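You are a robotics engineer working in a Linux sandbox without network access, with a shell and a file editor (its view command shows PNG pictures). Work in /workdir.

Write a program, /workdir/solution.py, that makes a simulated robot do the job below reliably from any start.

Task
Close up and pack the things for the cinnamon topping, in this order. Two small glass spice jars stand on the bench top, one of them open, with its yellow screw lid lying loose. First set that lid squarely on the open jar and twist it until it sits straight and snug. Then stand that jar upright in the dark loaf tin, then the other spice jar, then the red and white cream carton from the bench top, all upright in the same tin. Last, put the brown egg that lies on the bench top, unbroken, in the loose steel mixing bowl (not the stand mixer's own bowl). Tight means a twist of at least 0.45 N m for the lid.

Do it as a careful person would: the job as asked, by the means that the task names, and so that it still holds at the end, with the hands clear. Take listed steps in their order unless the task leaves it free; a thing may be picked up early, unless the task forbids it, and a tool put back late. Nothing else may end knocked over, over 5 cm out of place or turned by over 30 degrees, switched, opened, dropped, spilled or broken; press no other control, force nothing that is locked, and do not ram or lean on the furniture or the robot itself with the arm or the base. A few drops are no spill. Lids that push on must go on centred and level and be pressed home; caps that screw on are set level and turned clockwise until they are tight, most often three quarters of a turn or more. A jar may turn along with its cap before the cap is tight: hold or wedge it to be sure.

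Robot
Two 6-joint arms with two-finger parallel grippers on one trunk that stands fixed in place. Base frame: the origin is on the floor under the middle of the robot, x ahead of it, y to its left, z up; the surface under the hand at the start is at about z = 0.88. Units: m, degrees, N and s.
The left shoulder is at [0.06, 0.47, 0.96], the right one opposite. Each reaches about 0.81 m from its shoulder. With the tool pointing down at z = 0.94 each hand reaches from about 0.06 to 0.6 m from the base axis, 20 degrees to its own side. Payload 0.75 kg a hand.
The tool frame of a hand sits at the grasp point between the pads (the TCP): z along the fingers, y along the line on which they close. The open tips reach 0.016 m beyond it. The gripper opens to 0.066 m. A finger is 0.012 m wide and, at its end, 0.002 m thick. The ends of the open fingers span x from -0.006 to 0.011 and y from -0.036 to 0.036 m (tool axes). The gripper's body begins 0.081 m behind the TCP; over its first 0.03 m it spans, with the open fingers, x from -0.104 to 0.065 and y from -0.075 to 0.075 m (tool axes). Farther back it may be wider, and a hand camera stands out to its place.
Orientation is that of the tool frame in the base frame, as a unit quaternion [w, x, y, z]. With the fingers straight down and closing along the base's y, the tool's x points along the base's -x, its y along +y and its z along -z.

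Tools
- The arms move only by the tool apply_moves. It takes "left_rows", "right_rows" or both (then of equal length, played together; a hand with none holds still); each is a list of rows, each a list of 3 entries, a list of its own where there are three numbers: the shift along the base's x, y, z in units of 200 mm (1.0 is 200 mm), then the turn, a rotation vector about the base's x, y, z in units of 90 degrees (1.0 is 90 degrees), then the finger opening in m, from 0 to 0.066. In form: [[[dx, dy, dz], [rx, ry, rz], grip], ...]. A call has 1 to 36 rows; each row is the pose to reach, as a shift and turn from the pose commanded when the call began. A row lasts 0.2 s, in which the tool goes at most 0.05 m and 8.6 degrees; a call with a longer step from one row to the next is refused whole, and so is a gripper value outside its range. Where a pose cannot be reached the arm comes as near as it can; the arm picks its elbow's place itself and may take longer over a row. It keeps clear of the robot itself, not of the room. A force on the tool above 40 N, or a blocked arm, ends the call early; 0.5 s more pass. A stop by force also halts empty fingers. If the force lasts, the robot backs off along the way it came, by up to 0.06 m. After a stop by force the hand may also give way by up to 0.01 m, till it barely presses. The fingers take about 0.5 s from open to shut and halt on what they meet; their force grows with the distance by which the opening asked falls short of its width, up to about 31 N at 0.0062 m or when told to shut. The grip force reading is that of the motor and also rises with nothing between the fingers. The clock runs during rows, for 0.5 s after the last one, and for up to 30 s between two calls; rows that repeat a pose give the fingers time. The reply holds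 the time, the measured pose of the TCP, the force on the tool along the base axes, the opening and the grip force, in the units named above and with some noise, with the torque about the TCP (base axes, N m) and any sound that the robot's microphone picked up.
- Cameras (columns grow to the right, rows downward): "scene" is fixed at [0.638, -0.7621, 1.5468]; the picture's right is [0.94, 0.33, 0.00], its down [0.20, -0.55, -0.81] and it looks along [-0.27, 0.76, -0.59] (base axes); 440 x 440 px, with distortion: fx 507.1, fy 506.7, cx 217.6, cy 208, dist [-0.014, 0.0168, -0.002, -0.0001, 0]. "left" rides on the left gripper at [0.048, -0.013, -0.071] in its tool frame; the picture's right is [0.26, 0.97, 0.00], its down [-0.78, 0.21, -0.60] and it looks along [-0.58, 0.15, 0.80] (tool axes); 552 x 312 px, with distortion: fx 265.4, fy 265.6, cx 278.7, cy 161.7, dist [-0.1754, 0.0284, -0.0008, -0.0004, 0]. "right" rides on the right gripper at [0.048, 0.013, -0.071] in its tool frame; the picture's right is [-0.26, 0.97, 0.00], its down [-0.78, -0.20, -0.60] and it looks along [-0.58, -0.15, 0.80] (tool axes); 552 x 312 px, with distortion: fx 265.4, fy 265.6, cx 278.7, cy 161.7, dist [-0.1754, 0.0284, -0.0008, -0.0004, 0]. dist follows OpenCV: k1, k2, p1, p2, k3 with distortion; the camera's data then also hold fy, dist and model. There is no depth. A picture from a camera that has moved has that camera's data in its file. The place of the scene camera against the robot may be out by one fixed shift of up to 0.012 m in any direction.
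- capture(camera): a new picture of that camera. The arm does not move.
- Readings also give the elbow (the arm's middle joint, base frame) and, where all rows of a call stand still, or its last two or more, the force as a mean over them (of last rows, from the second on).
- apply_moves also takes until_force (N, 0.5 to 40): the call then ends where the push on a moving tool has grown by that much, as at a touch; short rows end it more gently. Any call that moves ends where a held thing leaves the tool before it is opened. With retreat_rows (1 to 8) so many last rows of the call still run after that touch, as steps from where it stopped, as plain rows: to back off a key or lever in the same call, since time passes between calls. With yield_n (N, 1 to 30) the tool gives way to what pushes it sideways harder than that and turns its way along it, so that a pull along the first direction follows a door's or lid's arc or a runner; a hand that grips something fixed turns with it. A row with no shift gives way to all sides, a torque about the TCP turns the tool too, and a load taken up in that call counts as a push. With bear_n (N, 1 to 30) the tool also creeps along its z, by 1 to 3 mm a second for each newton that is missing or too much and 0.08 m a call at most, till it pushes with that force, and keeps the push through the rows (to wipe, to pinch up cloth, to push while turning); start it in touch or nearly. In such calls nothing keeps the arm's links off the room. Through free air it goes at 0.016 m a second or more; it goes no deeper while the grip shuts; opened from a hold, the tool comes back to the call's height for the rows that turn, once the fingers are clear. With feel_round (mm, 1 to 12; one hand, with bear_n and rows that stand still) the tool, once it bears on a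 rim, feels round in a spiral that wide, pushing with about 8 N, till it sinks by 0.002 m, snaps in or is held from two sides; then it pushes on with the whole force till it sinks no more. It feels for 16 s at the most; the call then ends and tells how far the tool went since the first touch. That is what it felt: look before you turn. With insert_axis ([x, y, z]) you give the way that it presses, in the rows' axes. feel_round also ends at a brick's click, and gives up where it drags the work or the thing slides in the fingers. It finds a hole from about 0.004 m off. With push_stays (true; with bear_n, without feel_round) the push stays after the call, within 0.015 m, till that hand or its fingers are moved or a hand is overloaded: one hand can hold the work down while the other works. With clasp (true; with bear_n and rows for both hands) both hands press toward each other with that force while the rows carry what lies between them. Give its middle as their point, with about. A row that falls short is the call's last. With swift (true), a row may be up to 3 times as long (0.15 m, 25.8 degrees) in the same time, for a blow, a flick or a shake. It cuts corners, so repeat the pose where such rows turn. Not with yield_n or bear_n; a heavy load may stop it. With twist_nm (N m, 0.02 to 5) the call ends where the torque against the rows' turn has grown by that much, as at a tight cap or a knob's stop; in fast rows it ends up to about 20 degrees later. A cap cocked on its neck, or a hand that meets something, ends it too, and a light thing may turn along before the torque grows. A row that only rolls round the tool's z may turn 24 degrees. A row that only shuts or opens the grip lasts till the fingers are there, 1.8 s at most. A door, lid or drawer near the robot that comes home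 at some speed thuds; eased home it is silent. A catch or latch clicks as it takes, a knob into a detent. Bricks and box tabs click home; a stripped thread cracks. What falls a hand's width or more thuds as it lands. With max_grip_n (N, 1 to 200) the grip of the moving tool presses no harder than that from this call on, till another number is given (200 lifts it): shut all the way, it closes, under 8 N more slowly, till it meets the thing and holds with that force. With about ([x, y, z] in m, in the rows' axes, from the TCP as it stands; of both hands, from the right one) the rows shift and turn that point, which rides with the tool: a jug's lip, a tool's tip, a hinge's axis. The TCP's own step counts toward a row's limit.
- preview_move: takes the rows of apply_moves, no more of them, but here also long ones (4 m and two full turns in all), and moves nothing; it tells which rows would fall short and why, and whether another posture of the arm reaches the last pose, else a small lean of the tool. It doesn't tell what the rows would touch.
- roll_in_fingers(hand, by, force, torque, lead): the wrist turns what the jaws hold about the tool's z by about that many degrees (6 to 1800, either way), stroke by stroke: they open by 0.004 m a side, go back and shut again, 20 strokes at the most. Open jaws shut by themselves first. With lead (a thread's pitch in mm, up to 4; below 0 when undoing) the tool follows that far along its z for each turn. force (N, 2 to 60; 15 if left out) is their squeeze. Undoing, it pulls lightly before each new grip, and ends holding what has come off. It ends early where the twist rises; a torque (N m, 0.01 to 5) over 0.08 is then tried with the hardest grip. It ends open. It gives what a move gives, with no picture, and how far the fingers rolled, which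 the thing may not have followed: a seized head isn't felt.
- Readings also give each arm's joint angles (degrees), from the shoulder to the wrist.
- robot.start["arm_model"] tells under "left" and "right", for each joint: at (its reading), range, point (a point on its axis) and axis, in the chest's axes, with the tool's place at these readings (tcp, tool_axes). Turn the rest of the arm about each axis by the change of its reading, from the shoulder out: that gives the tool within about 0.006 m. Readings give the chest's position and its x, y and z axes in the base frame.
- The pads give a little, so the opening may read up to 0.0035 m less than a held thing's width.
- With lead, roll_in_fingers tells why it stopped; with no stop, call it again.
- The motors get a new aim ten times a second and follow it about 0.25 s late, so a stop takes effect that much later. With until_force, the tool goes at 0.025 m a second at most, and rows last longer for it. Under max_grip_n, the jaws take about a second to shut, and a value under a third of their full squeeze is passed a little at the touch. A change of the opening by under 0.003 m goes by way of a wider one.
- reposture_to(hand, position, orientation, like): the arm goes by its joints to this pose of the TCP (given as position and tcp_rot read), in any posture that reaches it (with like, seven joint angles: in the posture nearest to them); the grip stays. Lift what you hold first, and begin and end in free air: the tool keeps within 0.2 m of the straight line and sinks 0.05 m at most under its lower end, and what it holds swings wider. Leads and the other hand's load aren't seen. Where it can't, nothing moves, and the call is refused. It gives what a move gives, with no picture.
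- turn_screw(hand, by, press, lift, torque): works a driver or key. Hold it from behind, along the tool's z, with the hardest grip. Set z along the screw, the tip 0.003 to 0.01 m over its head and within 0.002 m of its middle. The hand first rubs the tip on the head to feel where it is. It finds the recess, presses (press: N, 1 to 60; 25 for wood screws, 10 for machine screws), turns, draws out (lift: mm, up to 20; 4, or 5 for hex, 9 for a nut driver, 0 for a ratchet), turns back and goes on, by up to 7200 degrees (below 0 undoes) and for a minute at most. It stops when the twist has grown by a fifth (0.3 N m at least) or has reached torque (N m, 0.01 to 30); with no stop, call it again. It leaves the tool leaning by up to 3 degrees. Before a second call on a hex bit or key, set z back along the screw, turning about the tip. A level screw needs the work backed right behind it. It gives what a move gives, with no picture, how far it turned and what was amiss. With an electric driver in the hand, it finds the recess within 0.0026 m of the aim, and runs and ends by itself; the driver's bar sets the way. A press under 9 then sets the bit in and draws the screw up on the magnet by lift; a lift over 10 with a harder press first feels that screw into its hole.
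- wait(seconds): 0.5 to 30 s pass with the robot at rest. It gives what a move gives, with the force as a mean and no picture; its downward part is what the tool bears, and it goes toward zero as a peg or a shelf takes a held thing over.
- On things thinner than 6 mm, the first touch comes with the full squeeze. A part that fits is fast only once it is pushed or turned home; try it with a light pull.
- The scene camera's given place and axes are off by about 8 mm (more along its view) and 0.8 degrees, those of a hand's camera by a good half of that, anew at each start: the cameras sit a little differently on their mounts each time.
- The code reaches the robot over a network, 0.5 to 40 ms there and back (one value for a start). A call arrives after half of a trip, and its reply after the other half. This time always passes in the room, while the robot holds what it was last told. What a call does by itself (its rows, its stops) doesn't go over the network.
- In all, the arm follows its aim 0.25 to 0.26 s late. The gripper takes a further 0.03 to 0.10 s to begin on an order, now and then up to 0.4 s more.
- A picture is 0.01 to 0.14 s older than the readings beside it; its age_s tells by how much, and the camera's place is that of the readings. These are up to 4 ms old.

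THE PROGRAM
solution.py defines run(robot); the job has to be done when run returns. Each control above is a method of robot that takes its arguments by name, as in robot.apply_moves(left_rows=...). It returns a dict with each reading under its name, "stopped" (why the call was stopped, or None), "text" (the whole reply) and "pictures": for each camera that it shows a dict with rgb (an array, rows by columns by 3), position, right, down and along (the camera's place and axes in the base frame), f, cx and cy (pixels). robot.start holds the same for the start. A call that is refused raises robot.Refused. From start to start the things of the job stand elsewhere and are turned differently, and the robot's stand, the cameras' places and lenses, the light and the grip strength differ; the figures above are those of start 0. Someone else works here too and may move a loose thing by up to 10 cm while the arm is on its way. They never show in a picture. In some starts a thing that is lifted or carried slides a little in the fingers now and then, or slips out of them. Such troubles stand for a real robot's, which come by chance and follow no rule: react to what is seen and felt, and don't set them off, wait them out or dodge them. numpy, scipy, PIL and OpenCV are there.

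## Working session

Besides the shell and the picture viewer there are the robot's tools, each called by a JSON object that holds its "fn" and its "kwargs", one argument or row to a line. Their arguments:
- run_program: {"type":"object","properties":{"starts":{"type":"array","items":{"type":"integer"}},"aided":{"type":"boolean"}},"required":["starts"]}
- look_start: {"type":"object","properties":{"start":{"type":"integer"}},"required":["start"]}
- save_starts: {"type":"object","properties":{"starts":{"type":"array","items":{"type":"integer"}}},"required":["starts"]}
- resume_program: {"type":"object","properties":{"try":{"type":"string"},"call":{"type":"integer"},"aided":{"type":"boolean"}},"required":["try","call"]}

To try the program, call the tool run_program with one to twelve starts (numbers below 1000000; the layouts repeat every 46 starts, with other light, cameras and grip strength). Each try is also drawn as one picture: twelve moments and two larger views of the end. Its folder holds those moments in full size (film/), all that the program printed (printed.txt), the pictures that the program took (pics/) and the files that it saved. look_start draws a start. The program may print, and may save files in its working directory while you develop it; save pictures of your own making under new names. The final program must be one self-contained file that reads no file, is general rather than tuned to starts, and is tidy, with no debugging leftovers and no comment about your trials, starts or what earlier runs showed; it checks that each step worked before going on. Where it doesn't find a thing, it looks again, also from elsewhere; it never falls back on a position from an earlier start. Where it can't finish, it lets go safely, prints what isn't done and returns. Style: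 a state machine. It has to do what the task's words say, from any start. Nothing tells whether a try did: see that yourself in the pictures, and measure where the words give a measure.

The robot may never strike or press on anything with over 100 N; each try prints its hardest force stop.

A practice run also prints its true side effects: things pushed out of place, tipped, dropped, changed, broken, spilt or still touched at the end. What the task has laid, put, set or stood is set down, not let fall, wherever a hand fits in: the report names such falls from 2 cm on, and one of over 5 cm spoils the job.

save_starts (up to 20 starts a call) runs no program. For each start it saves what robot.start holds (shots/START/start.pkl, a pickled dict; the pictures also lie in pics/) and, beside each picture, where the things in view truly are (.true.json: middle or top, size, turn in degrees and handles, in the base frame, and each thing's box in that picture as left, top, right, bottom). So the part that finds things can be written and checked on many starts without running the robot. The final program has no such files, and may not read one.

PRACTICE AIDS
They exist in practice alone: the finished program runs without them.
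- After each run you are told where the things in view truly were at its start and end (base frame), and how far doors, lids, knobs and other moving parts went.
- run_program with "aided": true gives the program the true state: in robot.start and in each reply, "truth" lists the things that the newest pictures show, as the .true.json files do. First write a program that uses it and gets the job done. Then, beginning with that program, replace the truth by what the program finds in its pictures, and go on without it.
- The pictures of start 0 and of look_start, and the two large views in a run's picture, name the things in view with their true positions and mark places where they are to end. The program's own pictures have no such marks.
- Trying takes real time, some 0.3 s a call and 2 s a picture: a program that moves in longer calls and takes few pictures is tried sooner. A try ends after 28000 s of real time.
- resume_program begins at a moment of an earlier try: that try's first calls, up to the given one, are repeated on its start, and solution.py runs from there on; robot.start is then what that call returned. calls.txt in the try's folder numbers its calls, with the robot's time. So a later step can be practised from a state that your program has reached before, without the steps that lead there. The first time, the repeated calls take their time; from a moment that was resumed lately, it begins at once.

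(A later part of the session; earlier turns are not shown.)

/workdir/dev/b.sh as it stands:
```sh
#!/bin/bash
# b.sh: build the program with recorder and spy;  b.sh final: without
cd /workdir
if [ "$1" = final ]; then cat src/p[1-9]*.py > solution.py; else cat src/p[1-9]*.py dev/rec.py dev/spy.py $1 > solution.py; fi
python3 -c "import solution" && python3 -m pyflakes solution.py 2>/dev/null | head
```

```bash
cd /workdir && cat src/p1_base.py src/p3_shapes.py
```

```text
"""Cap the open spice jar, pack both jars and the cream carton in the loaf tin, put the egg in the bowl.

The program first calibrates both arms from their own cameras, then finds the things by fitting their
known shapes to the pictures, and works through the job as a state machine in which every state
checks its result. All poses are true poses in the base frame unless they are called "read".
"""
import collections
import contextlib
import copy
import itertools

import cv2
import numpy as np
from scipy.spatial.transform import Rotation

HANDS = ("left", "right")
UP = np.array([0.0, 0.0, 1.0])
BENCH = 0.88
OPEN = 0.066
TABLE = 81


# ---------------------------------------------------------------------------------------------
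# Geometry: a pose is a 4 x 4 matrix, and many helpers also take stacks of them
# ---------------------------------------------------------------------------------------------

def turn(vector):
    return cv2.Rodrigues(np.asarray(vector, float))[0]


def turn_vector(matrix):
    return Rotation.from_matrix(matrix).as_rotvec()


def make_pose(position, axes=np.eye(3)):
    pose = np.zeros(np.broadcast_shapes(np.shape(position)[:-1], np.shape(axes)[:-2]) + (4, 4))
    pose[..., :3, :3], pose[..., :3, 3], pose[..., 3, 3] = axes, position, 1.0
    return pose


def nearest_rotation(matrix):
    u, _, vt = np.linalg.svd(matrix)
    return u @ vt


def tool_axes(heading, lean, roll=0.0):
    """Fingers leaning from straight down toward a heading, the hand camera on the trailing side."""
    return Rotation.from_euler("ZYZ", [heading, 180.0 - lean, roll], degrees=True).as_matrix()


def apply(pose, points):
    return np.asarray(points) @ pose[:3, :3].T + pose[:3, 3]


def shifted(pose, shift):
    return make_pose(pose[..., :3, 3] + shift, pose[..., :3, :3])


def backed(tool, distance):
    return shifted(tool, -distance * tool[..., :3, 2])


def yawed(degrees):
    return turn(UP * np.radians(degrees))


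def difference(goal, pose):
    """The shift and the turn, along and about the base axes, that lead from pose to goal."""
    return goal[:3, 3] - pose[:3, 3], turn_vector(goal[:3, :3] @ pose[:3, :3].T)


def between(start, end, step, step_degrees):
    """Evenly spaced poses after start, up to and with end."""
    shift, rotation = difference(end, start)
    count = int(np.ceil(max(norm(shift) / step, np.degrees(norm(rotation)) / step_degrees, 1e-6)))
    return [make_pose(start[:3, 3] + shift * k / count, turn(rotation * k / count) @ start[:3, :3])
            for k in range(1, count + 1)]


def norm(vectors):
    return np.linalg.norm(vectors, axis=-1)


def unit(vectors):
    return vectors / np.maximum(norm(vectors), 1e-12)[..., None]


def bearing(vector):
    return np.degrees(np.arctan2(vector[1], vector[0]))


def toward(heading):
    return np.array([np.cos(np.radians(heading)), np.sin(np.radians(heading)), 0.0])


def wrapped(degrees, period=360.0):
    return (degrees + period / 2) % period - period / 2


def ring(radius, height, count=36):
    angles = np.arange(count) * 2 * np.pi / count
    return np.stack([radius * np.cos(angles), radius * np.sin(angles), np.full(count, height)], 1)


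# ---------------------------------------------------------------------------------------------
# The model of an arm and of its camera
# ---------------------------------------------------------------------------------------------

def read_tool(readings, name):
    w, x, y, z = readings[name + "_tcp_rot"]
    return make_pose(readings[name + "_position"], Rotation.from_quat([x, y, z, w]).as_matrix())


def read_camera(picture):
    axes = np.stack([picture["right"], picture["down"], picture["along"]], 1)
    return make_pose(picture["position"], nearest_rotation(axes))


class Arm:
    """Kinematics of one arm, with the errors of its joint readings and of its camera's mount."""

    JOINTS = [0, 1, 3, 4, 5, 6]
    SLACK = 0.003
    ERROR_SPREAD = np.r_[np.radians([0.35, 0.35, 0.35, 1.8, 1.8, 2.5]), [0.003] * 3, np.radians([0.35] * 3)]

    def __init__(self, name, start):
        model, chest = start["arm_model"][name], np.array(start["chest position"])
        self.name = name
        self.zero = np.radians(model["at"])[self.JOINTS]
        self.limits = np.radians(model["range"])[self.JOINTS] + np.radians([3.0, -3.0])
        self.points = np.array(model["point"])[self.JOINTS] + chest
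        self.axes = unit(np.array(model["axis"])[self.JOINTS])
        self.tool = make_pose(model["tcp"] + chest, nearest_rotation(np.array(model["tool_axes"]).T))
        self.tool, self.axes, self.points = self.chain(np.zeros(6))
        self.zero = np.zeros(6)
        self.shoulder = self.points[1]
        self.mount = np.linalg.inv(read_tool(start, name)) @ read_camera(start["pictures"][name])
        self.errors = np.zeros(12)

    def chain(self, angles):
        """The tool's pose, and the axis and a point of each joint."""
        pose, axes, points = np.eye(4), [], []
        for axis, point, angle in zip(self.axes, self.points, angles - self.zero):
            axes.append(pose[:3, :3] @ axis)
            points.append(apply(pose, point))
            rotation = turn(axis * angle)
            pose = pose @ make_pose(point - rotation @ point, rotation)
        return pose @ self.tool, np.array(axes), np.array(points)

    def forward(self, angles):
        return self.chain(angles)[0]

    def postures(self, goals):
        """Joint angles for poses, with the elbow up, and how much further the arm could stretch there."""
        upper, lower = self.points[2] - self.shoulder, self.points[4] - self.points[2]
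        axes = goals[..., :3, :3] @ self.tool[:3, :3].T
        wrist = goals[..., :3, 3] + axes @ (self.points[4] - self.tool[:3, 3]) - self.shoulder
        a, b = norm(upper), norm(lower)
        c = np.clip(norm(wrist), 0.1, a + b - 1e-9)
        heading, rise = np.arctan2(wrist[..., 1], wrist[..., 0]), np.arcsin(unit(wrist)[..., 2])
        pitch = np.arctan2(upper[2], upper[0]) - rise - np.arccos((a * a + c * c - b * b) / (2 * a * c))
        forearm = np.arctan2(lower[2], lower[0]) - rise + np.arccos((b * b + c * c - a * a) / (2 * b * c))
        rest = Rotation.from_euler("YZ", -np.stack([forearm, heading], -1)).as_matrix() @ axes
        roll, bend = np.arctan2(rest[..., 1, 2], rest[..., 0, 2]), np.arccos(np.clip(rest[..., 2, 2], -1, 1))
        spin = np.arctan2(rest[..., 1, 0] - rest[..., 0, 1], rest[..., 0, 0] + rest[..., 1, 1]) - roll
        angles = np.stack([heading, pitch, forearm - pitch, roll, bend, wrapped(spin, 2 * np.pi)], -1)
        return angles * np.sign(self.axes.sum(1)), a + b - norm(wrist)

    def inverse(self, goal, near, strict=True):
        """The joint angles for a pose that are nearest to the given ones; None if it is out of reach."""
        angles, spare = self.postures(goal)
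        flipped = angles * [1, 1, 1, 1, -1, 1] + [0, 0, 0, np.pi, 0, np.pi]
        angles = near + min((wrapped(option - near, 2 * np.pi) for option in (angles, flipped)), key=norm)
        return angles if not strict or (spare > self.SLACK and self.leeway(angles) > 0) else None

    def leeway(self, angles):
        """How near the joints come to their limits."""
        return np.minimum(angles - self.limits[:, 0], self.limits[:, 1] - angles).min(-1)

    def correction(self, read_angles):
        """What turns a pose that is read at these joint angles into the true one."""
        return self.forward(read_angles + self.errors[:6]) @ np.linalg.inv(self.forward(read_angles))

    def mount_error(self):
        return make_pose(self.errors[6:9], turn(self.errors[9:]))


def ramp(values, low, high):
    return np.clip((values - low) / (high - low), 0.0, 1.0)


def colour_maps(rgb):
    """How well each pixel fits each colour. The tint is about zero for grey things in warm light."""
    red, green, blue = np.log(rgb + 8).transpose(2, 0, 1)
    tint, light = red - green - 0.29 * (green - blue) - 0.08, rgb[..., 0]
    clipped = 0.22 * ramp(light, 225, 252) * ramp(rgb[..., 1], 220, 195)
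    return {"yellow": ramp(tint, -0.08, -0.18) * ramp(green - blue, 0.3, 0.55) * ramp(light, 50, 100),
            "brown": ramp(tint + clipped, 0.04, 0.16) * ramp(tint, 0.75, 0.55) * ramp(light, 80, 140),
            "red": ramp(tint, 0.4, 0.7) * ramp(light, 25, 50)}


class View:
    """A picture of a hand camera, with the camera's true pose."""

    def __init__(self, picture, arm, read_angles, opening):
        self.arm, self.read_angles, self.opening = arm, read_angles, opening
        self.rgb = np.asarray(picture["rgb"])
        self.lens = np.array([[picture["f"], 0, picture["cx"]],
                              [0, picture.get("fy", picture["f"]), picture["cy"]], [0, 0, 1]])
        self.distortion = np.asarray(picture.get("dist", np.zeros(5)), float)
        self.read_pose = read_camera(picture)
        self.update()
        smooth = cv2.GaussianBlur(self.rgb.astype(np.float32), (0, 0), 0.7)
        self.channels = smooth @ np.float32([[0.4, 1.5, 0.0], [0.45, -1.5, 0.8], [0.15, 0.0, -0.8]])
        self.colours = colour_maps(smooth)
        self.fingers, self.other_hand = self.finger_mask(4), []

    def update(self):
        seat = self.arm.correction(self.read_angles) @ self.read_pose
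        self.pose = seat @ self.arm.mount_error()
        self.position = self.pose[:3, 3]
        self.tool = seat @ np.linalg.inv(self.arm.mount)

    def project(self, points):
        """Pixels of points; those behind or far beside the camera land outside the picture."""
        local = (np.asarray(points) - self.position) @ self.pose[:3, :3]
        flat = local[..., :2] / np.maximum(local[..., 2:], 1e-4)
        flat = flat * np.minimum(1.0, 2.5 / np.maximum(norm(flat), 1e-9))[..., None]
        x, y = flat[..., 0], flat[..., 1]
        k1, k2, p1, p2, k3 = self.distortion
        r2 = x * x + y * y
        radial = 1 + r2 * (k1 + r2 * (k2 + r2 * k3))
        u = x * radial + 2 * p1 * x * y + p2 * (r2 + 2 * x * x)
        v = y * radial + p1 * (r2 + 2 * y * y) + 2 * p2 * x * y
        return np.stack([u, v], -1) * np.diag(self.lens)[:2] + self.lens[:2, 2]

    def local_rays(self, pixels):
        flat = cv2.undistortPointsIter(np.asarray(pixels, float).reshape(-1, 1, 2), self.lens, self.distortion,
                                       None, None, (cv2.TERM_CRITERIA_COUNT, 40, 0)).reshape(-1, 2)
        return unit(np.c_[flat, np.ones(len(flat))])

    def at_height(self, pixels, height):
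        """Where the rays through these pixels cross a level plane."""
        rays = self.local_rays(pixels) @ self.pose[:3, :3].T
        return self.position + rays * ((height - self.position[2]) / np.minimum(rays[:, 2], -1e-3))[:, None]

    def outline(self, points, margin=0):
        """Mask of what the convex body with these points covers."""
        mask = np.zeros(self.rgb.shape[:2], np.uint8)
        hull = cv2.convexHull(np.round(self.project(points)).astype(np.int32))
        cv2.fillConvexPoly(mask, hull, 1)
        if margin:
            cv2.polylines(mask, [hull], True, 1, 2 * margin)
        return mask > 0

    def finger_mask(self, margin):
        gap = self.opening / 2 + 0.0015
        return np.any([self.outline(apply(self.tool, (block + [0, gap, 0]) * [1, side, 1]), margin)
                       for side in (-1, 1) for block in FINGER_BLOCKS], 0)

    def shows(self, pixels, blocked):
        """Which of the pixels lie in the picture and are not blocked."""
        spots = np.clip(np.round(pixels).astype(int), 2, np.array(blocked.shape[::-1]) - 3)
        return (norm(spots - pixels) < 1) & ~blocked[spots[..., 1], spots[..., 0]]

    def may_show(self, thing):
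        return self.shows(self.project(apply(thing.pose, thing.shape.points)), self.fingers).mean() > 0.15

    def hidden(self, thing, others):
        """Mask of the fingers, and of the other hand and the other things where they stand before a thing."""
        mask = self.fingers.copy()
        for points in self.other_hand:
            if norm(points.mean(0) - self.position) < norm(thing.middle() - self.position) - 0.02:
                mask |= self.outline(points, 8)
        for other in filter(self.may_show, others):
            points = apply(other.pose, other.shape.points)
            if other.holds(thing):
                mask |= self.outline(points) & ~self.outline(apply(other.pose, other.shape.parts[1].points))
            elif thing.holds(other) or norm(other.middle() - self.position) < norm(thing.middle() - self.position):
                mask |= self.outline(points, 2) & (thing.pose[2, 3] < points[:, 2].max() - 0.015)
        return mask


def finger_block(*sections):
    """Points of a piece of a finger, between sections of (z, lowest x, highest x, thickness)."""
    return np.array([[x, y, z] for z, x_low, x_high, thickness in np.linspace(*sections, 5)
                     for x in (x_low, x_high) for y in (0.0, thickness)])


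FINGER_BLOCKS = [finger_block((0.016, -0.006, 0.006, 0.002), (-0.045, -0.019, 0.026, 0.020)),
                 finger_block((-0.045, -0.019, 0.026, 0.020), (-0.085, -0.030, 0.026, 0.035))]


# ---------------------------------------------------------------------------------------------
# The shapes of the things, each standing on the origin of its own frame
# ---------------------------------------------------------------------------------------------

def lathe(profile, half_x=0.0, half_y=0.0):
    """Points of a body: a profile of (radius, height) swept round a rectangle, or round a point."""
    rings = [ring(radius, height, 32) @ turn(UP * np.pi / 32).T for radius, height in profile]
    return np.concatenate([points + np.sign(points) * [half_x, half_y, 0.0] for points in rings])


class Part:
    """A convex piece whose outline shows between two heights, or a rim that shows all round."""

    def __init__(self, points, colour=None, heights=(-1.0, 1.0), rim=False):
        self.points, self.colour, self.heights, self.rim = points, colour, heights, rim


class Shape:
    """What a thing looks like (parts), a spot to find it by (mark: colour, height, radius), the score that
    its outline may get by chance, and the room it takes: a profile round a rectangle with these half
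    sides, solid or a thin wall."""

    def __init__(self, parts, profile, half=(0.0, 0.0), hollow=False, mark=None, symmetry=0, chance=0.41):
        self.parts, self.profile, self.half = parts, np.array(profile), np.array(half)
        self.hollow, self.mark, self.symmetry, self.chance = hollow, mark, symmetry, chance
        self.points = np.concatenate([part.points for part in parts])
        self.height = self.points[:, 2].max()
        self.middle = UP * self.height / 2
        levels = np.linspace(0.0, self.height, int(self.height / 0.016) + 2)
        radii = np.interp(levels, self.profile[:, 1], self.profile[:, 0])
        skin = lathe(zip(radii, levels), *half)[::2]
        self.skin = np.c_[skin, np.zeros(len(skin))]

    def rests(self):
        """The ways in which the thing may come to rest: as it should, or, if it is tall, with its top along x."""
        lying = make_pose([-self.height / 2, 0.0, self.points[:, 0].max()], turn([0.0, np.pi / 2, 0.0]))
        return [np.eye(4), lying] if self.height > 0.08 and not self.hollow else [np.eye(4)]

    def distance(self, points):
        """From points, given in the thing's own frame, to its surface; below zero inside it."""
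        beyond = np.abs(points[..., :2]) - self.half
        radius = norm(np.maximum(beyond, 0.0)) + np.minimum(beyond.max(-1), 0.0)
        if not self.hollow:
            beyond = np.stack([radius - self.profile[:, 0].max(),
                               np.abs(points[..., 2] - self.height / 2) - self.height / 2], -1)
            return norm(np.maximum(beyond, 0.0)) + np.minimum(beyond.max(-1), 0.0)
        offsets = np.stack([radius, points[..., 2]], -1)[..., None, :] - self.profile[:-1]
        sides = np.diff(self.profile, axis=0)
        along = np.clip((offsets * sides).sum(-1) / (sides ** 2).sum(-1), 0.0, 1.0)
        return norm(offsets - along[..., None] * sides).min(-1) - 0.002


def lid_part(height):
    return Part(lathe([(0.0192, height), (0.0192, height + 0.017), (0.0182, height + 0.018)]), "yellow")


def egg_points():
    """The egg lies along x with its pointed end a little down."""
    angles = np.linspace(0.1, np.pi - 0.1, 13)
    standing = lathe(zip(0.021 * np.sin(angles) * (1 - 0.15 * np.cos(angles)), 0.0285 * np.cos(angles)))
    return standing[:, [2, 0, 1]] @ turn([0.0, 0.14, 0.0]).T + 0.0195 * UP


JAR_BODY = Part(lathe([(0.014, 0.0), (0.0217, 0.008), (0.0217, 0.074)]), heights=(-1.0, 0.072))
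JAR_NECK = Part(lathe([(0.0165, 0.082), (0.0165, 0.0995)]), heights=(0.084, 1.0))
TIN_CORE = (0.106, 0.046)
TIN_PROFILE = [(-0.046, 0.002), (-0.001, 0.002), (0.013, 0.068), (0.018, 0.068)]
BOWL_PROFILE = [(0.0, 0.002), (0.038, 0.002), (0.059, 0.019), (0.076, 0.044), (0.086, 0.072), (0.09, 0.093), (0.094, 0.093)]

LID = Shape([lid_part(0.0)], [(0.0195, 0.0)], mark=("yellow", 0.012, 0.018), chance=0.28)
OPEN_JAR = Shape([JAR_BODY, JAR_NECK], [(0.0215, 0.0)], mark=("brown", 0.063, 0.018))
LIDDED_JAR = Shape([JAR_BODY, lid_part(0.088)], [(0.0215, 0.0)], mark=("yellow", 0.1, 0.018))
JAR = Shape([JAR_BODY, lid_part(0.085)], [(0.0215, 0.0)], mark=("yellow", 0.097, 0.018))
CARTON = Shape([Part(lathe([(0.001, 0.0), (0.001, 0.1225)], 0.0257, 0.0257)),
                Part(lathe([(0.013, 0.1265), (0.013, 0.136)]), "yellow")],
               [(0.0015, 0.0)], (0.027, 0.027), mark=("red", 0.12, 0.03), symmetry=90)
EGG = Shape([Part(egg_points(), "brown")], [(0.0215, 0.0)], (0.007, 0.0), mark=("brown", 0.02, 0.02),
            symmetry=360, chance=0.28)
TIN = Shape([Part(lathe([(0.0195, 0.067)], *TIN_CORE), rim=True), Part(lathe([(0.0115, 0.069)], *TIN_CORE), rim=True),
             Part(lathe([(0.001, 0.0), (0.0195, 0.067)], *TIN_CORE), heights=(-1.0, 0.06))],
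            TIN_PROFILE, TIN_CORE, hollow=True, symmetry=180, chance=0.53)
BOWL = Shape([Part(lathe([(0.096, 0.094)]), rim=True), Part(lathe([(0.0885, 0.0905)]), rim=True),
              Part(lathe(BOWL_PROFILE[1:-1]), heights=(-1.0, 0.085))], BOWL_PROFILE, hollow=True)


class Thing:
    def __init__(self, shape, pose, score=0.0):
        self.shape, self.pose, self.score = shape, pose, score

    def middle(self):
        return apply(self.pose, self.shape.middle)

    def foot(self):
        return apply(self.pose, self.shape.points)[:, 2].min()

    def distance(self, points):
        return self.shape.distance((points - self.pose[:3, 3]) @ self.pose[:3, :3])

    def upright(self):
        return self.pose[2, 2] > 0.95

    def holds(self, other):
        """Whether this is a vessel with the other thing in it."""
        x, y, z = np.abs((other.middle() - self.pose[:3, 3]) @ self.pose[:3, :3])
        beyond = norm(np.maximum([x, y] - self.shape.half, 0.0))
        return self.shape.hollow and beyond < 0.7 * self.shape.profile[-1, 0] and z < other.shape.height / 2 + 0.04
```

```bash
cd /workdir && cat dev/inj1.py dev/ctx.sh dev/notes.py dev/spy.py dev/rec.py; ls runs | tail -20
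```

```text
# dev: false beliefs, as if someone had moved things
_DONE=set(); _RNG=[None]
def _displace(job,name,lo=.05,hi=.1):
    if _RNG[0] is None: _RNG[0]=np.random.default_rng(int(abs(job.things['egg'].pose[1,3])*1e5))
    rng=_RNG[0]; room=job.room; th=job.things[name]; names=room.within(name)
    for _ in range(200):
        d=rng.uniform(lo,hi)*toward(rng.uniform(0,360)); p=shifted(th.pose,d)
        pts=apply(p,th.shape.points)
        if pts[:,0].min()>room.edge+.005 and p[0,3]<max(th.pose[0,3]+.02,room.edge+.22) and room.gaps(p,th.shape.skin,names+[h.load for h in job.hands],False).min()>.015: break
    else: return log('   INJECT none',name)
    for n in names: job.things[n].pose=shifted(job.things[n].pose,d)
    log('   INJECT',names,d.round(3))
def _inj_begin(self,errand):
    if errand.name not in _DONE and errand.name!='bowl': _DONE.add(errand.name); _displace(self,errand.name)
_wrap(Job,'begin',before=_inj_begin)
def _inj_carry(self):
    d=self.errand.destination; key=(d,'to')
    if d and key not in _DONE and (d!='tin' or self.errand.name==['open jar','other jar','carton'][int(abs(self.things['egg'].pose[0,3])*1e4)%3]): _DONE.add(key); _displace(self,d)
_wrap(Job,'carry',before=_inj_carry); _wrap(Job,'carry_egg',before=_inj_carry)
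#!/bin/bash
# ctx.sh RUN PATTERN BEFORE AFTER [nth]: compact log lines round the nth match
f=$(ls -d /workdir/runs/$1* | head -1)/out.txt; n=$(grep -n "$2" $f | sed -n "${5:-1}p" | cut -d: -f1)
sed -n "$((n>$3?n-$3:1)),$((n+$4))p" $f | sed -E 's/^\[([0-9]+) [0-9]+s\] +/\1 /; s/ real [0-9]+s//; s/  +/ /g; s/\[ /[/g; s/ \]/]/g; s/\. / /g; s/\.\]/]/g; s/ \(the readings.*//; s/; the commanded.*//' | cut -c1-150
"""notes.py RUN [filter ...]: crops of the fits in a run. filter: name or call or lo-hi or 'low'"""
from lib import *
import _all
def open_run(run):
    run=glob.glob(f'/workdir/runs/{run}*')[0].split('/')[-1] if not os.path.exists(f'/workdir/runs/{run}') else run
    D,arms,V=load(run,calib=False)
    if D['notes']:
        for h,e in D['notes'][-1]['errors'].items(): arms[h].errors=e
        for v in V: v.update(); v.fingers=v.finger_mask(4)
    return D,arms,{v.call:v for v in V}
def things_of(n): return {k:Thing(getattr(_all,s),p.copy(),sc) for k,(s,p,sc) in n['things'].items()}
if __name__=='__main__':
    D,arms,V=open_run(sys.argv[1]); ims=[]; fl=sys.argv[2:]
    names=[f for f in fl if not f[0].isdigit() and f!='low']; rng=[tuple(map(int,(f+'-'+f).split('-')[:2])) for f in fl if f[0].isdigit()]
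    for n in D['notes']:
        if names and n['name'].replace(' ','') not in names: continue
        if rng and not any(lo<=n['call']<=hi for lo,hi in rng): continue
        if 'low' in fl and n['score']>.45: continue
        T=things_of(n); th=Thing(getattr(_all,n['shape']),n['pose']); oth=[t for k,t in T.items() if k!=n['name']]
        vs=sorted([V[c] for c in n['views'] if V[c].may_show(th)],key=lambda v:norm(v.position-th.middle()))[:3]
        for v in vs: ims.append(label(crop(v,th,oth,230,1.5),f"{n['call']}/{v.call}{v.arm.name[0]} {n['kind'][0]} {n['name']} {n['score']:.2f}"))
    print(len(ims)); cv2.imwrite('/workdir/m1.png',mont(ims[:35],7))


# ======== development spy (not part of the final program) ========
import time as _time
_NAMES={id(v):k for k,v in list(globals().items()) if isinstance(v,Shape)}
def _snap(job): return {n:(_NAMES[id(t.shape)],t.pose.copy(),float(t.score)) for n,t in job.things.items()}
def _fmt(t): return f"{t.pose[:3,3].round(4)} tilt{np.degrees(np.arccos(np.clip(t.pose[2,2],-1,1))):.0f} s{t.score:.2f}"
_last=[None]; _fit=fit
def fit(*a,**k):
    _last[0]=_fit(*a,**k); return _last[0]
_look=Hand.look
def _lk(self):
    v=_look(self); v.call=len(REC.calls); _truth(); return v
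Hand.look=_lk
_TR={}
def _truth():
    for t in REC.truth or []:
        if 'centre' not in t or t['name'] not in ('lid','spice jar','single cream carton','egg','loaf tin','steel mixing bowl'): continue
        c=np.array(t['centre']+[t.get('tilt',0)/1000]); L=_TR.setdefault(t['name']+str(t['size'][0]),[])
        if not L or min(norm(c-o) for o in L)>.0025:
            if len(REC.calls)>50: log('      truth',t['name'],t['centre'],t.get('yaw'),t.get('tilt'))
            L.append(c)
def _wrap(cls,n,after=None,before=None):
    f=getattr(cls,n)
    def g(self,*a,**k):
        b=before(self,*a,**k) if before else None
        r=f(self,*a,**k)
        if after: after(self,r,b,*a,**k)
        return r
    g.__name__=n; setattr(cls,n,g)
def _note(job,kind,name,views,thing):
    REC.notes.append(dict(kind=kind,name=name,call=len(REC.calls),views=[v.call for v in views],shape=_NAMES[id(thing.shape)],pose=thing.pose.copy(),score=float(thing.score),things=_snap(job),bench=job.room.bench,edge=job.room.edge,errors={h.name:h.arm.errors for h in job.hands}))
def _state(n):
    def b(self):
        log('==',n,self.errand.name if self.errand else '',f'real {_time.time()-_T0:.0f}s')
        if n=='pick':
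            t=self.transfer; a=self.things[self.errand.name].pose@t.grasp
            log('   plan',t.hand.name,f'cost {t.cost:.1f} lean {np.degrees(np.arccos(np.clip(-a[2,2],-1,1))):.0f} h {t.grasp[2,3]:.3f} q',np.degrees(t.hand.arm.postures(a)[0]).round(0),'goal',None if t.goal is None else t.goal[:3,3])
        if n=='choose': REC.saves[len(REC.calls)]=_save(self)
        if n=='choose' and 'survey' not in _TR:
            _TR['survey']=[]; log('   bench',self.room.bench,'edge',self.room.edge)
    _wrap(Job,n,before=b)
_T0=_time.time()
for _n in [n for n,f in vars(Job).items() if n in 'survey review choose pick carry set_down slide carry_egg hold_jar tighten release_jar recover give_up find_neck'.split()+globals().get('_MORE',[])]: _state(_n)
def _sight(self,r,b,name,views,*a,**k):
    s=_TR['sight'][0]; log('   sight',name,[v.call for v in views][-6:],'d',((s.pose-b)[:3,3]*1000).round(1),_fmt(s),'' if r else 'NOT SEEN'); _note(self,'sight',name,views,s)
_wrap(Scout,'sight',_sight,lambda self,name,*a,**k:self.things[name].pose.copy())
def _find(self,r,b,name,views,*a,**k):
    log('   find',name,len(views),_fmt(self.things[name]) if r else 'NOT FOUND')
    if r: _note(self,'find',name,views,self.things[name])
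_wrap(Scout,'find',_find)
def _refit(self,r,b,name,views,shift=0.012):
    if shift==0.007: _TR['stay']=[r]
    if shift==0.012: _TR['stay']=[]; _TR['sight']=[r]
    if shift==0.03 and _TR['stay']:
        s=_TR['stay'][0]; _note(self,'track',name,views,s)
        if name==self.errand.name or name==self.errand.destination or s.score<.45 or r.score>s.score+.08: log('   track',name,[v.call for v in views],'d',((s.pose-self.things[name].pose)[:3,3]*1000).round(0),f'{s.score:.2f} wide',((r.pose-self.things[name].pose)[:3,3]*1000).round(0),f'{r.score:.2f}')
_wrap(Scout,'refit',_refit)
_wrap(Scout,'search',before=lambda self,name,*a:log('   SEARCH',name,*a))
_wrap(Scout,'stays',lambda self,r,b,name,views,**k:(not r or k) and log('   stays',name,r,[v.call for v in views],f"{_TR['stay'][0].score:.2f}" if _TR.get('stay') else '','mark',round(float(self.marked(name,views)),2)))
def _load(self,r,b,hand,views):
    d=np.linalg.inv(hand.grasp); o=np.linalg.inv(b); t=self.things[hand.load]
    log('   load',hand.load,[v.call for v in views],'w',hand.width(),'slid(tool)',((apply(d,t.shape.middle)-apply(o,t.shape.middle))*1000).round(1),np.degrees(difference(d,o)[1]).round(1),_fmt(t),'KEPT' if hand.grasp is b else ''); _note(self,'load',hand.load,views,t)
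_wrap(Scout,'track_load',_load,lambda self,hand,views:hand.grasp)
def _run_(self,r,b,path,**k):
    d=difference(self.pose(),self.arm.forward(path[-1])); rd=self.readings; n=self.name
    if len(REC.calls)>50: log('     ',n[0],self.pose()[:3,3].round(4),'err',(d[0]*1000).round(1),f'{np.degrees(norm(d[1])):.1f}','F',np.array(rd[n+'_wrist_force']).round(0),'w',self.width(),'' if k.get('free',True) else 'press',r or '')
_wrap(Hand,'follow',_run_)
_wrap(Hand,'set_grip',lambda self,r,b,o,**k:log('      grip',self.name[0],o,'w',self.width(),self.readings[self.name+'_grasp_force'],self.pose()[:3,3].round(4),r or ''))
_wrap(Job,'spin',lambda self,r,b,*a,**k:log('      spin',a,'q5',np.degrees(self.turner.read_angles()[5]).round(1),self.turner.pose()[:3,3].round(4),'Tz',self.torque(),self.readings['left_wrist_torque'][2],'w',self.turner.width(),(r or '')[:40]))
_print=print
def print(*a): log('!!',*a); _print(*a)

def _save(job):
    simple={k:v for k,v in vars(job).items() if isinstance(v,(bool,int,float,type(None),np.ndarray,collections.Counter)) and k!='hand'}
    return _pickle.dumps(dict(simple=simple,things=_snap(job),room={k:v for k,v in vars(job.room).items() if k!='things'},readings={k:v for k,v in job.readings.items() if k.startswith(('left','right'))},
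        hands=[dict(aim=h.aim,grip=h.grip,load=h.load,grasp=h.grasp) for h in job.hands],arms=[dict(vars(h.arm)) for h in job.hands]))
_RESUME=None
_init=Job.__init__
def _init2(self,robot):
    if _RESUME:
        import base64,zlib
        S,start=_pickle.loads(zlib.decompress(base64.b64decode(_RESUME))); S=_pickle.loads(S); robot.start=start; robot.calls+=[('skip',{},{},[])]*_CALL
    _init(self,robot)
    if _RESUME:
        vars(self).update(S['simple']); vars(self.room).update(S['room']); self.readings.update(S['readings'])
        self.things.update({k:Thing(globals()[s],p,sc) for k,(s,p,sc) in S['things'].items()})
        for h,a,b in zip(self.hands,S['hands'],S['arms']): vars(h).update(a); vars(h.arm).update(b)
        self.survey=self.choose
Job.__init__=_init2
def _tight(self,r,b): log('   turned',self.turned,'tight',self.tight)
_wrap(Job,'tighten',_tight)


# ======== development recorder (not part of the final program) ========
import pickle as _pickle, builtins as _b, traceback as _tb, sys as _sys
class _Rec:
    def __init__(s,robot):
        s._r=robot; s.start=robot.start; s.Refused=robot.Refused; s.calls=[]; s.truth=robot.start.get('truth'); s.t=0; s.notes=[]; s.saves={}
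    def __getattr__(s,n):
        f=getattr(s._r,n)
        def g(**kw):
            r=f(**kw); s.truth=r.get('truth',s.truth); s.t=r.get('time',s.t)
            fr=_sys._getframe(1); st=[]
            while fr and len(st)<7: st.append(fr.f_code.co_name); fr=fr.f_back
            c=dict(r); c['pictures']={k:{**p,'rgb':cv2.imencode('.png',np.asarray(p['rgb']))[1]} for k,p in r.get('pictures',{}).items()}
            s.calls.append((n,kw,c,st)); return r
        return g
_run=run; _F=None; REC=None
def log(*a):
    _b.print(f'[{len(REC.calls)} {REC.t:.0f}s]',*a,file=_F,flush=True)
def run(robot):
    global _F,REC
    np.set_printoptions(precision=4,suppress=True,linewidth=200)
    REC=_Rec(robot); _F=open('out.txt','w')
    try: _run(REC)
    except Exception:
        log(_tb.format_exc()); raise
    finally:
        _F.close(); _pickle.dump(dict(start=dict(REC.start),calls=REC.calls,notes=REC.notes,saves=REC.saves),open('log.pkl','wb'))
023_start13
023_start15
023_start17
023_start18
023_start19
023_start20
023_start21
023_start8
024_start18
024_start22
024_start23
024_start24
024_start25
024_start26
025_start22
025_start24
025_start25
025_start26
025_start27
025_start28
```

```bash
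cd /workdir && grep -n "INJECT\|!!\|SEARCH\|find \|stays" runs/025_start26/out.txt | sed -E 's/ +/ /g' | cut -c1-170 | sed -n 1,90p
```

```text
2:[47 98s] find tin 22 [0.4874 0.049 0.8814] tilt0 s0.74
3:[47 98s] find bowl 22 [ 0.6649 -0.2364 0.8809] tilt0 s0.69
4:[47 98s] find carton 22 [0.5091 0.3331 0.8805] tilt0 s0.80
5:[47 98s] find other jar 22 [0.3641 0.0765 0.8813] tilt0 s0.89
6:[47 98s] find lid 22 [ 0.3556 -0.0704 0.8803] tilt0 s0.81
7:[47 98s] find open jar 22 [ 0.4765 -0.206 0.8802] tilt0 s0.73
8:[47 98s] find egg 22 [ 0.4502 -0.3159 0.8804] tilt0 s0.69
11:[47 98s] INJECT ['open jar'] [-0.055 0.043 0. ]
15:[50 132s] SEARCH open jar
23:[63 163s] stays open jar False [53, 55, 57, 59, 61, 63] 0.16 mark -0.0
24:[63 163s] find open jar 6 [ 0.4761 -0.2065 0.8811] tilt0 s0.74
55:[87 197s] INJECT ['lid'] [0.027 0.05 0. ]
61:[90 206s] SEARCH lid
71:[107 249s] stays lid False [93, 95, 97, 101, 103, 105, 107] 0.05 mark -0.08
72:[107 249s] find lid 8 [ 0.3561 -0.0704 0.8798] tilt0 s0.75
86:[116 267s] INJECT ['open jar'] [-0.001 -0.059 0. ]
93:[121 270s] stays open jar False [120, 121] 0.19 mark 0.01
94:[121 270s] SEARCH open jar True
97:[125 283s] stays open jar False [123, 125] 0.29 mark -0.09
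98:[125 283s] find open jar 2 [ 0.3376 -0.1657 0.8794] tilt0 s0.58
99:[125 283s] !! Setback in carry: the jar has to be measured again
233:[235 464s] INJECT ['other jar'] [-0.015 0.078 0. ]
238:[237 469s] SEARCH other jar
245:[249 495s] stays other jar False [239, 241, 243, 247] 0.08 mark -0.0
246:[249 495s] find other jar 6 [0.3643 0.0765 0.8813] tilt0 s0.82
260:[259 514s] INJECT ['tin', 'open jar'] [-0.06 0.068 0. ]
265:[261 514s] stays tin False [260, 261] 0.17 mark 0.0
266:[261 514s] SEARCH tin True
271:[265 524s] find tin 2 [0.4878 0.0499 0.8809] tilt0 s0.67
272:[265 524s] !! Setback in carry: there is no way to bring the other jar to its place
277:[267 524s] stays open jar False [267] 0.10 mark 0.0
278:[267 524s] SEARCH open jar False
283:[271 535s] stays open jar False [269] 0.09 mark 0.0
284:[271 535s] find open jar 2 [ 0.493 -0.0127 0.8836] tilt0 s0.74
305:[286 556s] INJECT ['carton'] [-0.07 -0.061 0. ]
310:[289 566s] SEARCH carton
317:[301 594s] stays carton False [291, 293, 295, 297, 299] 0.11 mark -0.1
318:[301 594s] find carton 6 [0.5094 0.3334 0.8798] tilt0 s0.83
373:[342 662s] INJECT ['egg'] [ 0.053 -0.007 0. ]
378:[344 669s] SEARCH egg
385:[355 692s] stays egg False [349, 351, 353, 355] 0.04 mark -0.15
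386:[355 692s] find egg 5 [ 0.45 -0.3156 0.8814] tilt0 s0.81
398:[363 708s] INJECT ['bowl'] [-0.032 -0.061 0. ]
405:[368 714s] stays bowl False [367, 368] 0.39 mark 0.0
406:[368 714s] SEARCH bowl True
418:[379 740s] stays bowl False [373, 375, 377] 0.15 mark 0.0
419:[379 740s] find bowl 5 NOT FOUND
436:[403 793s] find bowl 16 NOT FOUND
437:[403 793s] !! Setback in carry_egg: the bowl cannot be found
442:[405 793s] stays bowl False [404] 0.19 mark 0.0
443:[405 793s] SEARCH bowl False
450:[415 815s] stays bowl False [409, 411, 413] 0.15 mark 0.0
451:[415 815s] find bowl 5 NOT FOUND
455:[418 821s] stays bowl False [417, 418] 0.33 mark 0.0
456:[418 821s] SEARCH bowl True
465:[429 847s] stays bowl False [423, 425, 427] 0.14 mark 0.0
466:[429 847s] find bowl 5 NOT FOUND
491:[463 920s] find bowl 21 NOT FOUND
492:[463 920s] !! Setback in carry_egg: the bowl cannot be found
497:[465 920s] stays bowl False [464] 0.20 mark 0.0
498:[465 920s] SEARCH bowl False
505:[475 941s] stays bowl False [469, 471, 473] 0.15 mark 0.0
506:[475 941s] find bowl 5 NOT FOUND
523:[488 970s] stays other jar False [488] 0.05 mark 0.0
524:[488 970s] SEARCH other jar False
537:[500 998s] stays other jar True [492, 494, 498] 0.58 mark 0.79
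539:[500 998s] stays open jar False [488] 0.09 mark 0.0
540:[500 998s] SEARCH open jar False
553:[512 1029s] stays open jar True [502, 504, 508, 510, 512] 0.64 mark 0.8
555:[512 1029s] stays egg False [485, 487, 488] 0.03 mark 0.36
556:[512 1029s] SEARCH egg True
562:[522 1049s] stays egg False [516, 518, 520] 0.04 mark 0.0
563:[522 1049s] find egg 5 NOT FOUND
588:[568 1140s] find egg 27 NOT FOUND
589:[568 1140s] !! Setback in review: the egg cannot be found
595:[573 1147s] stays bowl False [569, 573] 0.12 mark 0.0
596:[573 1147s] SEARCH bowl False
602:[583 1166s] stays bowl False [577, 579, 581, 583] 0.14 mark 0.0
603:[583 1166s] find bowl 5 NOT FOUND
604:[583 1166s] stays egg False [569] 0.02 mark 0.0
605:[583 1166s] SEARCH egg True
611:[593 1186s] stays egg False [587, 589, 591, 593] 0.04 mark 0.0
612:[593 1186s] find egg 5 NOT FOUND
626:[617 1240s] find egg 16 NOT FOUND
627:[617 1240s] !! Setback in review: the egg cannot be found
633:[622 1247s] stays bowl False [618, 622] 0.12 mark 0.0
634:[622 1247s] SEARCH bowl False
640:[632 1267s] stays bowl False [626, 628, 630, 632] 0.14 mark 0.0
641:[632 1267s] find bowl 5 NOT FOUND
642:[632 1267s] stays egg False [618, 622] 0.04 mark 0.0
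```

```bash
cd /workdir && dev/b.sh final && cp -r src dev/v25_src && awk 'length>120' solution.py | wc -l; nproc
```

```text
8
2
```

{"fn": "run_program", "kwargs": {
  "starts": [29,30,31]
}}

```text
start 29: the program ran to its end; ended at 576 s after 353 calls; force stops 0; side effects: none; picture: runs/026_start29/film.png
truly, at the start (base frame, m): spice jar middle [0.317, -0.292, 0.93], turned 179.0 degrees; tin top [0.44, 0.0, 0.884], turned -90.0 degrees; spice jar middle [0.299, 0.222, 0.93], turned 139.0 degrees; single cream carton middle [0.427, 0.285, 0.946], turned 1.0 degrees; egg middle [0.384, -0.339, 0.899], turned 18.0 degrees; lid middle [0.427, 0.285, 1.011], turned 1.0 degrees; lid middle [0.31, -0.12, 0.889], turned -90.0 degrees; lid middle [0.299, 0.222, 0.974], turned 139.0 degrees; loaf tin middle [0.44, 0.0, 0.915], turned -90.0 degrees; steel mixing bowl middle [0.65, -0.145, 0.927], turned 0.0 degrees; stand mixer beater middle [0.7, 0.49, 1.011], turned to 0.0 degrees (shut 0.0, open 180.0); mixer bowl middle [0.7, 0.472, 0.996], turned -90.0 degrees; microwave power dial middle [0.646, 0.741, 1.074], turned to 180.0 degrees (shut 0.0, open 180.0)
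truly, at the end (base frame, m): spice jar middle [0.442, -0.068, 0.934], turned -154.0 degrees; tin top [0.44, 0.0, 0.884], turned -90.0 degrees; spice jar middle [0.439, -0.003, 0.934], turned 139.0 degrees; single cream carton middle [0.443, 0.064, 0.95], turned 0.0 degrees; egg middle [0.642, -0.153, 0.903], turned 83.0 degrees; lid middle [0.443, 0.064, 1.015], turned 0.0 degrees; lid middle [0.442, -0.068, 0.979], turned 59.0 degrees
truly, parts that move: stand mixer beater turns from 0 (shut) to 180 (open) degrees: 0 at the start, 0 to 0 on the way, 0 at the end; microwave power dial turns from 0 (shut) to 180 (open) degrees: 180 at the start, 180 to 180 on the way, 180 at the end; top steel cabinet drawer slides from 0 (shut) to 475 (open) mm: 0 at the start, 0 to 0 on the way, 0 at the end; second steel cabinet drawer slides from 0 (shut) to 475 (open) mm: 0 at the start, 0 to 0 on the way, 0 at the end; stand mixer head turns from 0 (shut) to 50 (open) degrees: -0 at the start, -0 to -0 on the way, -0 at the end
Setback in set_down: the lid does not go down on the neck
Setback in set_down: the lid does not go down on the neck
The job is done.

start 30: the program ran to its end; ended at 466 s after 265 calls; force stops 0; side effects: none; picture: runs/026_start30/film.png
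truly, at the start (base frame, m): spice jar middle [0.359, -0.202, 0.93], turned -128.0 degrees; tin top [0.49, 0.05, 0.884], turned -90.0 degrees; spice jar middle [0.364, 0.201, 0.93], turned -121.0 degrees; single cream carton middle [0.516, 0.337, 0.946], turned -79.0 degrees; egg middle [0.491, -0.371, 0.9], turned 98.0 degrees; lid middle [0.364, 0.201, 0.974], turned -121.0 degrees; lid middle [0.36, -0.07, 0.889], turned -90.0 degrees; loaf tin middle [0.49, 0.05, 0.915], turned -90.0 degrees; lid middle [0.516, 0.337, 1.011], turned -79.0 degrees
truly, at the end (base frame, m): spice jar middle [0.492, -0.024, 0.934], turned -152.0 degrees; spice jar middle [0.491, 0.042, 0.934], turned -121.0 degrees; single cream carton middle [0.492, 0.112, 0.95], turned -90.0 degrees; lid middle [0.492, 0.112, 1.015], turned -90.0 degrees; lid middle [0.491, 0.042, 0.978], turned -121.0 degrees
truly, parts that move: top steel cabinet drawer slides from 0 (shut) to 475 (open) mm: 0 at the start, 0 to 0 on the way, 0 at the end; second steel cabinet drawer slides from 0 (shut) to 475 (open) mm: 0 at the start, 0 to 0 on the way, 0 at the end; stand mixer beater turns from 0 (shut) to 180 (open) degrees: 0 at the start, 0 to 0 on the way, 0 at the end; stand mixer head turns from 0 (shut) to 50 (open) degrees: -0 at the start, -0 to -0 on the way, -0 at the end; stand mixer speed dial turns from 0 (shut) to 120 (open) degrees: 0 at the start, 0 to 0 on the way, 0 at the end; dial turns from 0 (shut) to 355 (open) degrees: 0 at the start, 0 to 0 on the way, 0 at the end; dry goods cupboard door turns from 0 (shut) to 108 (open) degrees: 0 at the start, 0 to 0 on the way, 0 at the end
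The job is done.

start 31: the program ran to its end; ended at 528 s after 300 calls; force stops 0; side effects: none; picture: runs/026_start31/film.png
truly, at the start (base frame, m): spice jar middle [0.369, -0.184, 0.93], turned -31.0 degrees; tin top [0.49, 0.0, 0.884], turned -90.0 degrees; spice jar middle [0.333, 0.09, 0.93], turned -68.0 degrees; single cream carton middle [0.498, 0.343, 0.946], turned -97.0 degrees; egg middle [0.472, -0.435, 0.9], turned 121.0 degrees; lid middle [0.36, -0.12, 0.889], turned -90.0 degrees; lid middle [0.333, 0.09, 0.974], turned -68.0 degrees; loaf tin middle [0.49, 0.0, 0.915], turned -90.0 degrees
truly, at the end (base frame, m): spice jar middle [0.492, -0.068, 0.934], turned -20.0 degrees; spice jar middle [0.492, -0.004, 0.934], turned -68.0 degrees; single cream carton middle [0.495, 0.067, 0.95], turned -91.0 degrees; lid middle [0.495, 0.067, 1.015], turned -91.0 degrees; lid middle [0.492, -0.068, 0.979], turned -9.0 degrees
truly, parts that move: top steel cabinet drawer slides from 0 (shut) to 475 (open) mm: 0 at the start, 0 to 0 on the way, 0 at the end; second steel cabinet drawer slides from 0 (shut) to 475 (open) mm: 0 at the start, 0 to 0 on the way, 0 at the end; stand mixer beater turns from 0 (shut) to 180 (open) degrees: 0 at the start, 0 to 0 on the way, 0 at the end; stand mixer head turns from 0 (shut) to 50 (open) degrees: -0 at the start, -0 to -0 on the way, -0 at the end; stand mixer speed dial turns from 0 (shut) to 120 (open) degrees: 0 at the start, 0 to 0 on the way, 0 at the end; dry goods cupboard door turns from 0 (shut) to 108 (open) degrees: 0 at the start, 0 to 0 on the way, 0 at the end
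Setback in set_down: the lid does not go down on the neck
The job is done.
```

```bash
cd /workdir; diff dev/v23_src/p6_plan.py src/p6_plan.py | head -150; grep -c "does not go down" runs/02[1-5]*/out.txt
```

```text
46c46,47
<     """The cost of holding the tool at each of the poses, and the joint angles there."""
---
>     """The cost of holding the tool at each of the poses, and the joint angles there. Near full stretch the
>     joints' friction alone reads as a force that stops the arm."""
49c50,51
<     cost = (3 * ramp(spare, 0.11, 0.005) ** 2 + 2 * ramp(leeway, 15, 0) ** 2 + 2 * ramp(bend, 28, 10) ** 2
---
>     cost = (3 * ramp(spare, 0.11, 0.005) ** 2 + 24 * ramp(spare, 0.028, 0.008) ** 2
>             + 2 * ramp(leeway, 15, 0) ** 2 + 2 * ramp(bend, 28, 10) ** 2
64a67,72
>     def supposing(self, name, pose):
>         """The room as it would be with a thing at another pose."""
>         room = copy.copy(self)
>         room.things = {**self.things, name: Thing(self.things[name].shape, pose)}
>         return room
> 
67c75,76
<         return [name] + [other for other, thing in self.things.items() if self.things[name].holds(thing)]
---
>         vessel = self.things[name]
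>         return [name] + [other for other, thing in self.things.items() if other != name and vessel.holds(thing)]
137a147,151
> def lid_grasps():
>     return [(backed(make_pose(0.013 * UP, tool_axes(heading, lean)), 0.009), 0.8 * lean)
>             for heading in AROUND for lean in (0, 20, 35)]
> 
> 
157,158c171,173
<          LID: Grip(side_grasps((0.022,), AROUND, (0,)), 0.0375, (0.03, 0.042), stand_off=0.06),
<          CARTON: Grip(side_grasps((0.078, 0.092, 0.105), range(0, 360, 90), LEANS), 0.054, (0.046, 0.062)),
---
>          LID: Grip(lid_grasps(), 0.0375, (0.03, 0.042), stand_off=0.06),
>          CARTON: Grip(side_grasps((0.078, 0.092, 0.105), range(0, 360, 90), LEANS), 0.054, (0.046, 0.062),
>                       stand_off=0.1),
189c204
< def place_costs(room, hand, name, tools):
---
> def place_costs(room, hand, name, tools, headroom):
194c209
<     costs += 0.5 * strain(hand.arm, shifted(tools, 0.02 * UP))[0]
---
>     costs += 0.5 * strain(hand.arm, shifted(tools, headroom * UP))[0]
198c213,214
<     costs[near] += room.crowding(way_out, spheres, [name]) + room.exposure(way_out[0])
---
>     skip = [name, "open jar"] if name == "lid" else [name]
>     costs[near] += room.crowding(way_out, spheres, skip) + room.exposure(way_out[0])
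226a243
>     headroom = 0.086 if room.things["tin"].holds(Thing(thing.shape, goals[0])) else 0.02
234c251
<         before, (places, after) = hand.arm.postures(starts)[0], place_costs(room, hand, name, ends)
---
>         before, (places, after) = hand.arm.postures(starts)[0], place_costs(room, hand, name, ends, headroom)
293,294c310,311
<     """Free places on the front of the bench. A thing that cannot be stood there is laid down with its top
<     toward a shoulder, since from there it can be picked and set upright."""
---
>     """Free places on the front of the bench, a step toward the side from which the thing is best handled. What
>     cannot be stood there is laid down with its top toward a shoulder, since it can then be set upright."""
298c315,317
<     goals, costs = standing_goals(room, name, places, 5 * norm(places - thing.middle()), count=6)
---
>     side = 0.2 if name in ("other jar", "carton") else -0.2
>     away = 5 * norm(places - thing.middle() - [0.0, np.clip(side - thing.middle()[1], -0.05, 0.05), 0.0])
>     goals, costs = standing_goals(room, name, places, away, count=6)
302c321
<         extra = (25 + 5 * norm(places - thing.middle()) + 50 * np.maximum(norm(ways) - 0.4, 0.0)
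---
>         extra = (25 + away + 50 * np.maximum(norm(ways) - 0.4, 0.0)
315a335,345
> def bowl_near_goals(room, hand):
>     """Places for the bowl where the hand reaches its bottom, and beside which it can still pick the egg."""
>     place = room.things["bowl"].pose[:3, 3]
>     places = np.array([place + step * toward(bearing(hand.arm.shoulder - place) + side)
>                        for step in np.arange(0.015, 0.18, 0.015) for side in (-40, -20, 0, 20, 40)])
>     too_far = np.maximum(norm((places - hand.arm.shoulder)[:, :2]) - 0.625, 0.0)
>     goals, costs = bowl_goals(room, places, 400 * too_far + 40 * norm(places - place))
>     best = np.argsort(costs)[:20]
>     return goals[best], costs[best] + [pick_costs(room.supposing("bowl", goal), hand, "egg").min() for goal in goals[best]]
> 
> 
326,327c356
<     costs += (400 * drops + 20 * ramp(hand.arm.postures(tools)[1], 0.02, 0.008) ** 2
<               + 0.15 * np.abs(angles[:, 5] - hand.angles()[5]))
---
>     costs += 400 * drops + 0.15 * np.abs(angles[:, 5] - hand.angles()[5])
373c402
<     for height in (0.125, 0.16, 0.2, 0.25):
---
>     for height in (0.15, 0.2, 0.25):
runs/021_start0/out.txt:0
runs/021_start1/out.txt:3
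runs/021_start10/out.txt:0
runs/021_start12/out.txt:0
runs/021_start3/out.txt:1
runs/021_start4/out.txt:0
runs/021_start5/out.txt:0
runs/021_start7/out.txt:0
runs/022_start11/out.txt:0
runs/022_start13/out.txt:0
runs/022_start14/out.txt:0
runs/022_start15/out.txt:0
runs/022_start16/out.txt:0
runs/022_start17/out.txt:0
runs/022_start8/out.txt:0
runs/022_start9/out.txt:0
runs/023_start13/out.txt:0
runs/023_start15/out.txt:0
runs/023_start17/out.txt:0
runs/023_start18/out.txt:0
runs/023_start19/out.txt:0
runs/023_start20/out.txt:0
runs/023_start21/out.txt:0
runs/023_start8/out.txt:0
runs/024_start18/out.txt:1
runs/024_start22/out.txt:0
runs/024_start23/out.txt:0
runs/024_start24/out.txt:0
runs/024_start25/out.txt:0
runs/024_start26/out.txt:0
runs/025_start22/out.txt:1
runs/025_start24/out.txt:1
runs/025_start25/out.txt:1
runs/025_start26/out.txt:0
runs/025_start27/out.txt:0
runs/025_start28/out.txt:0
```

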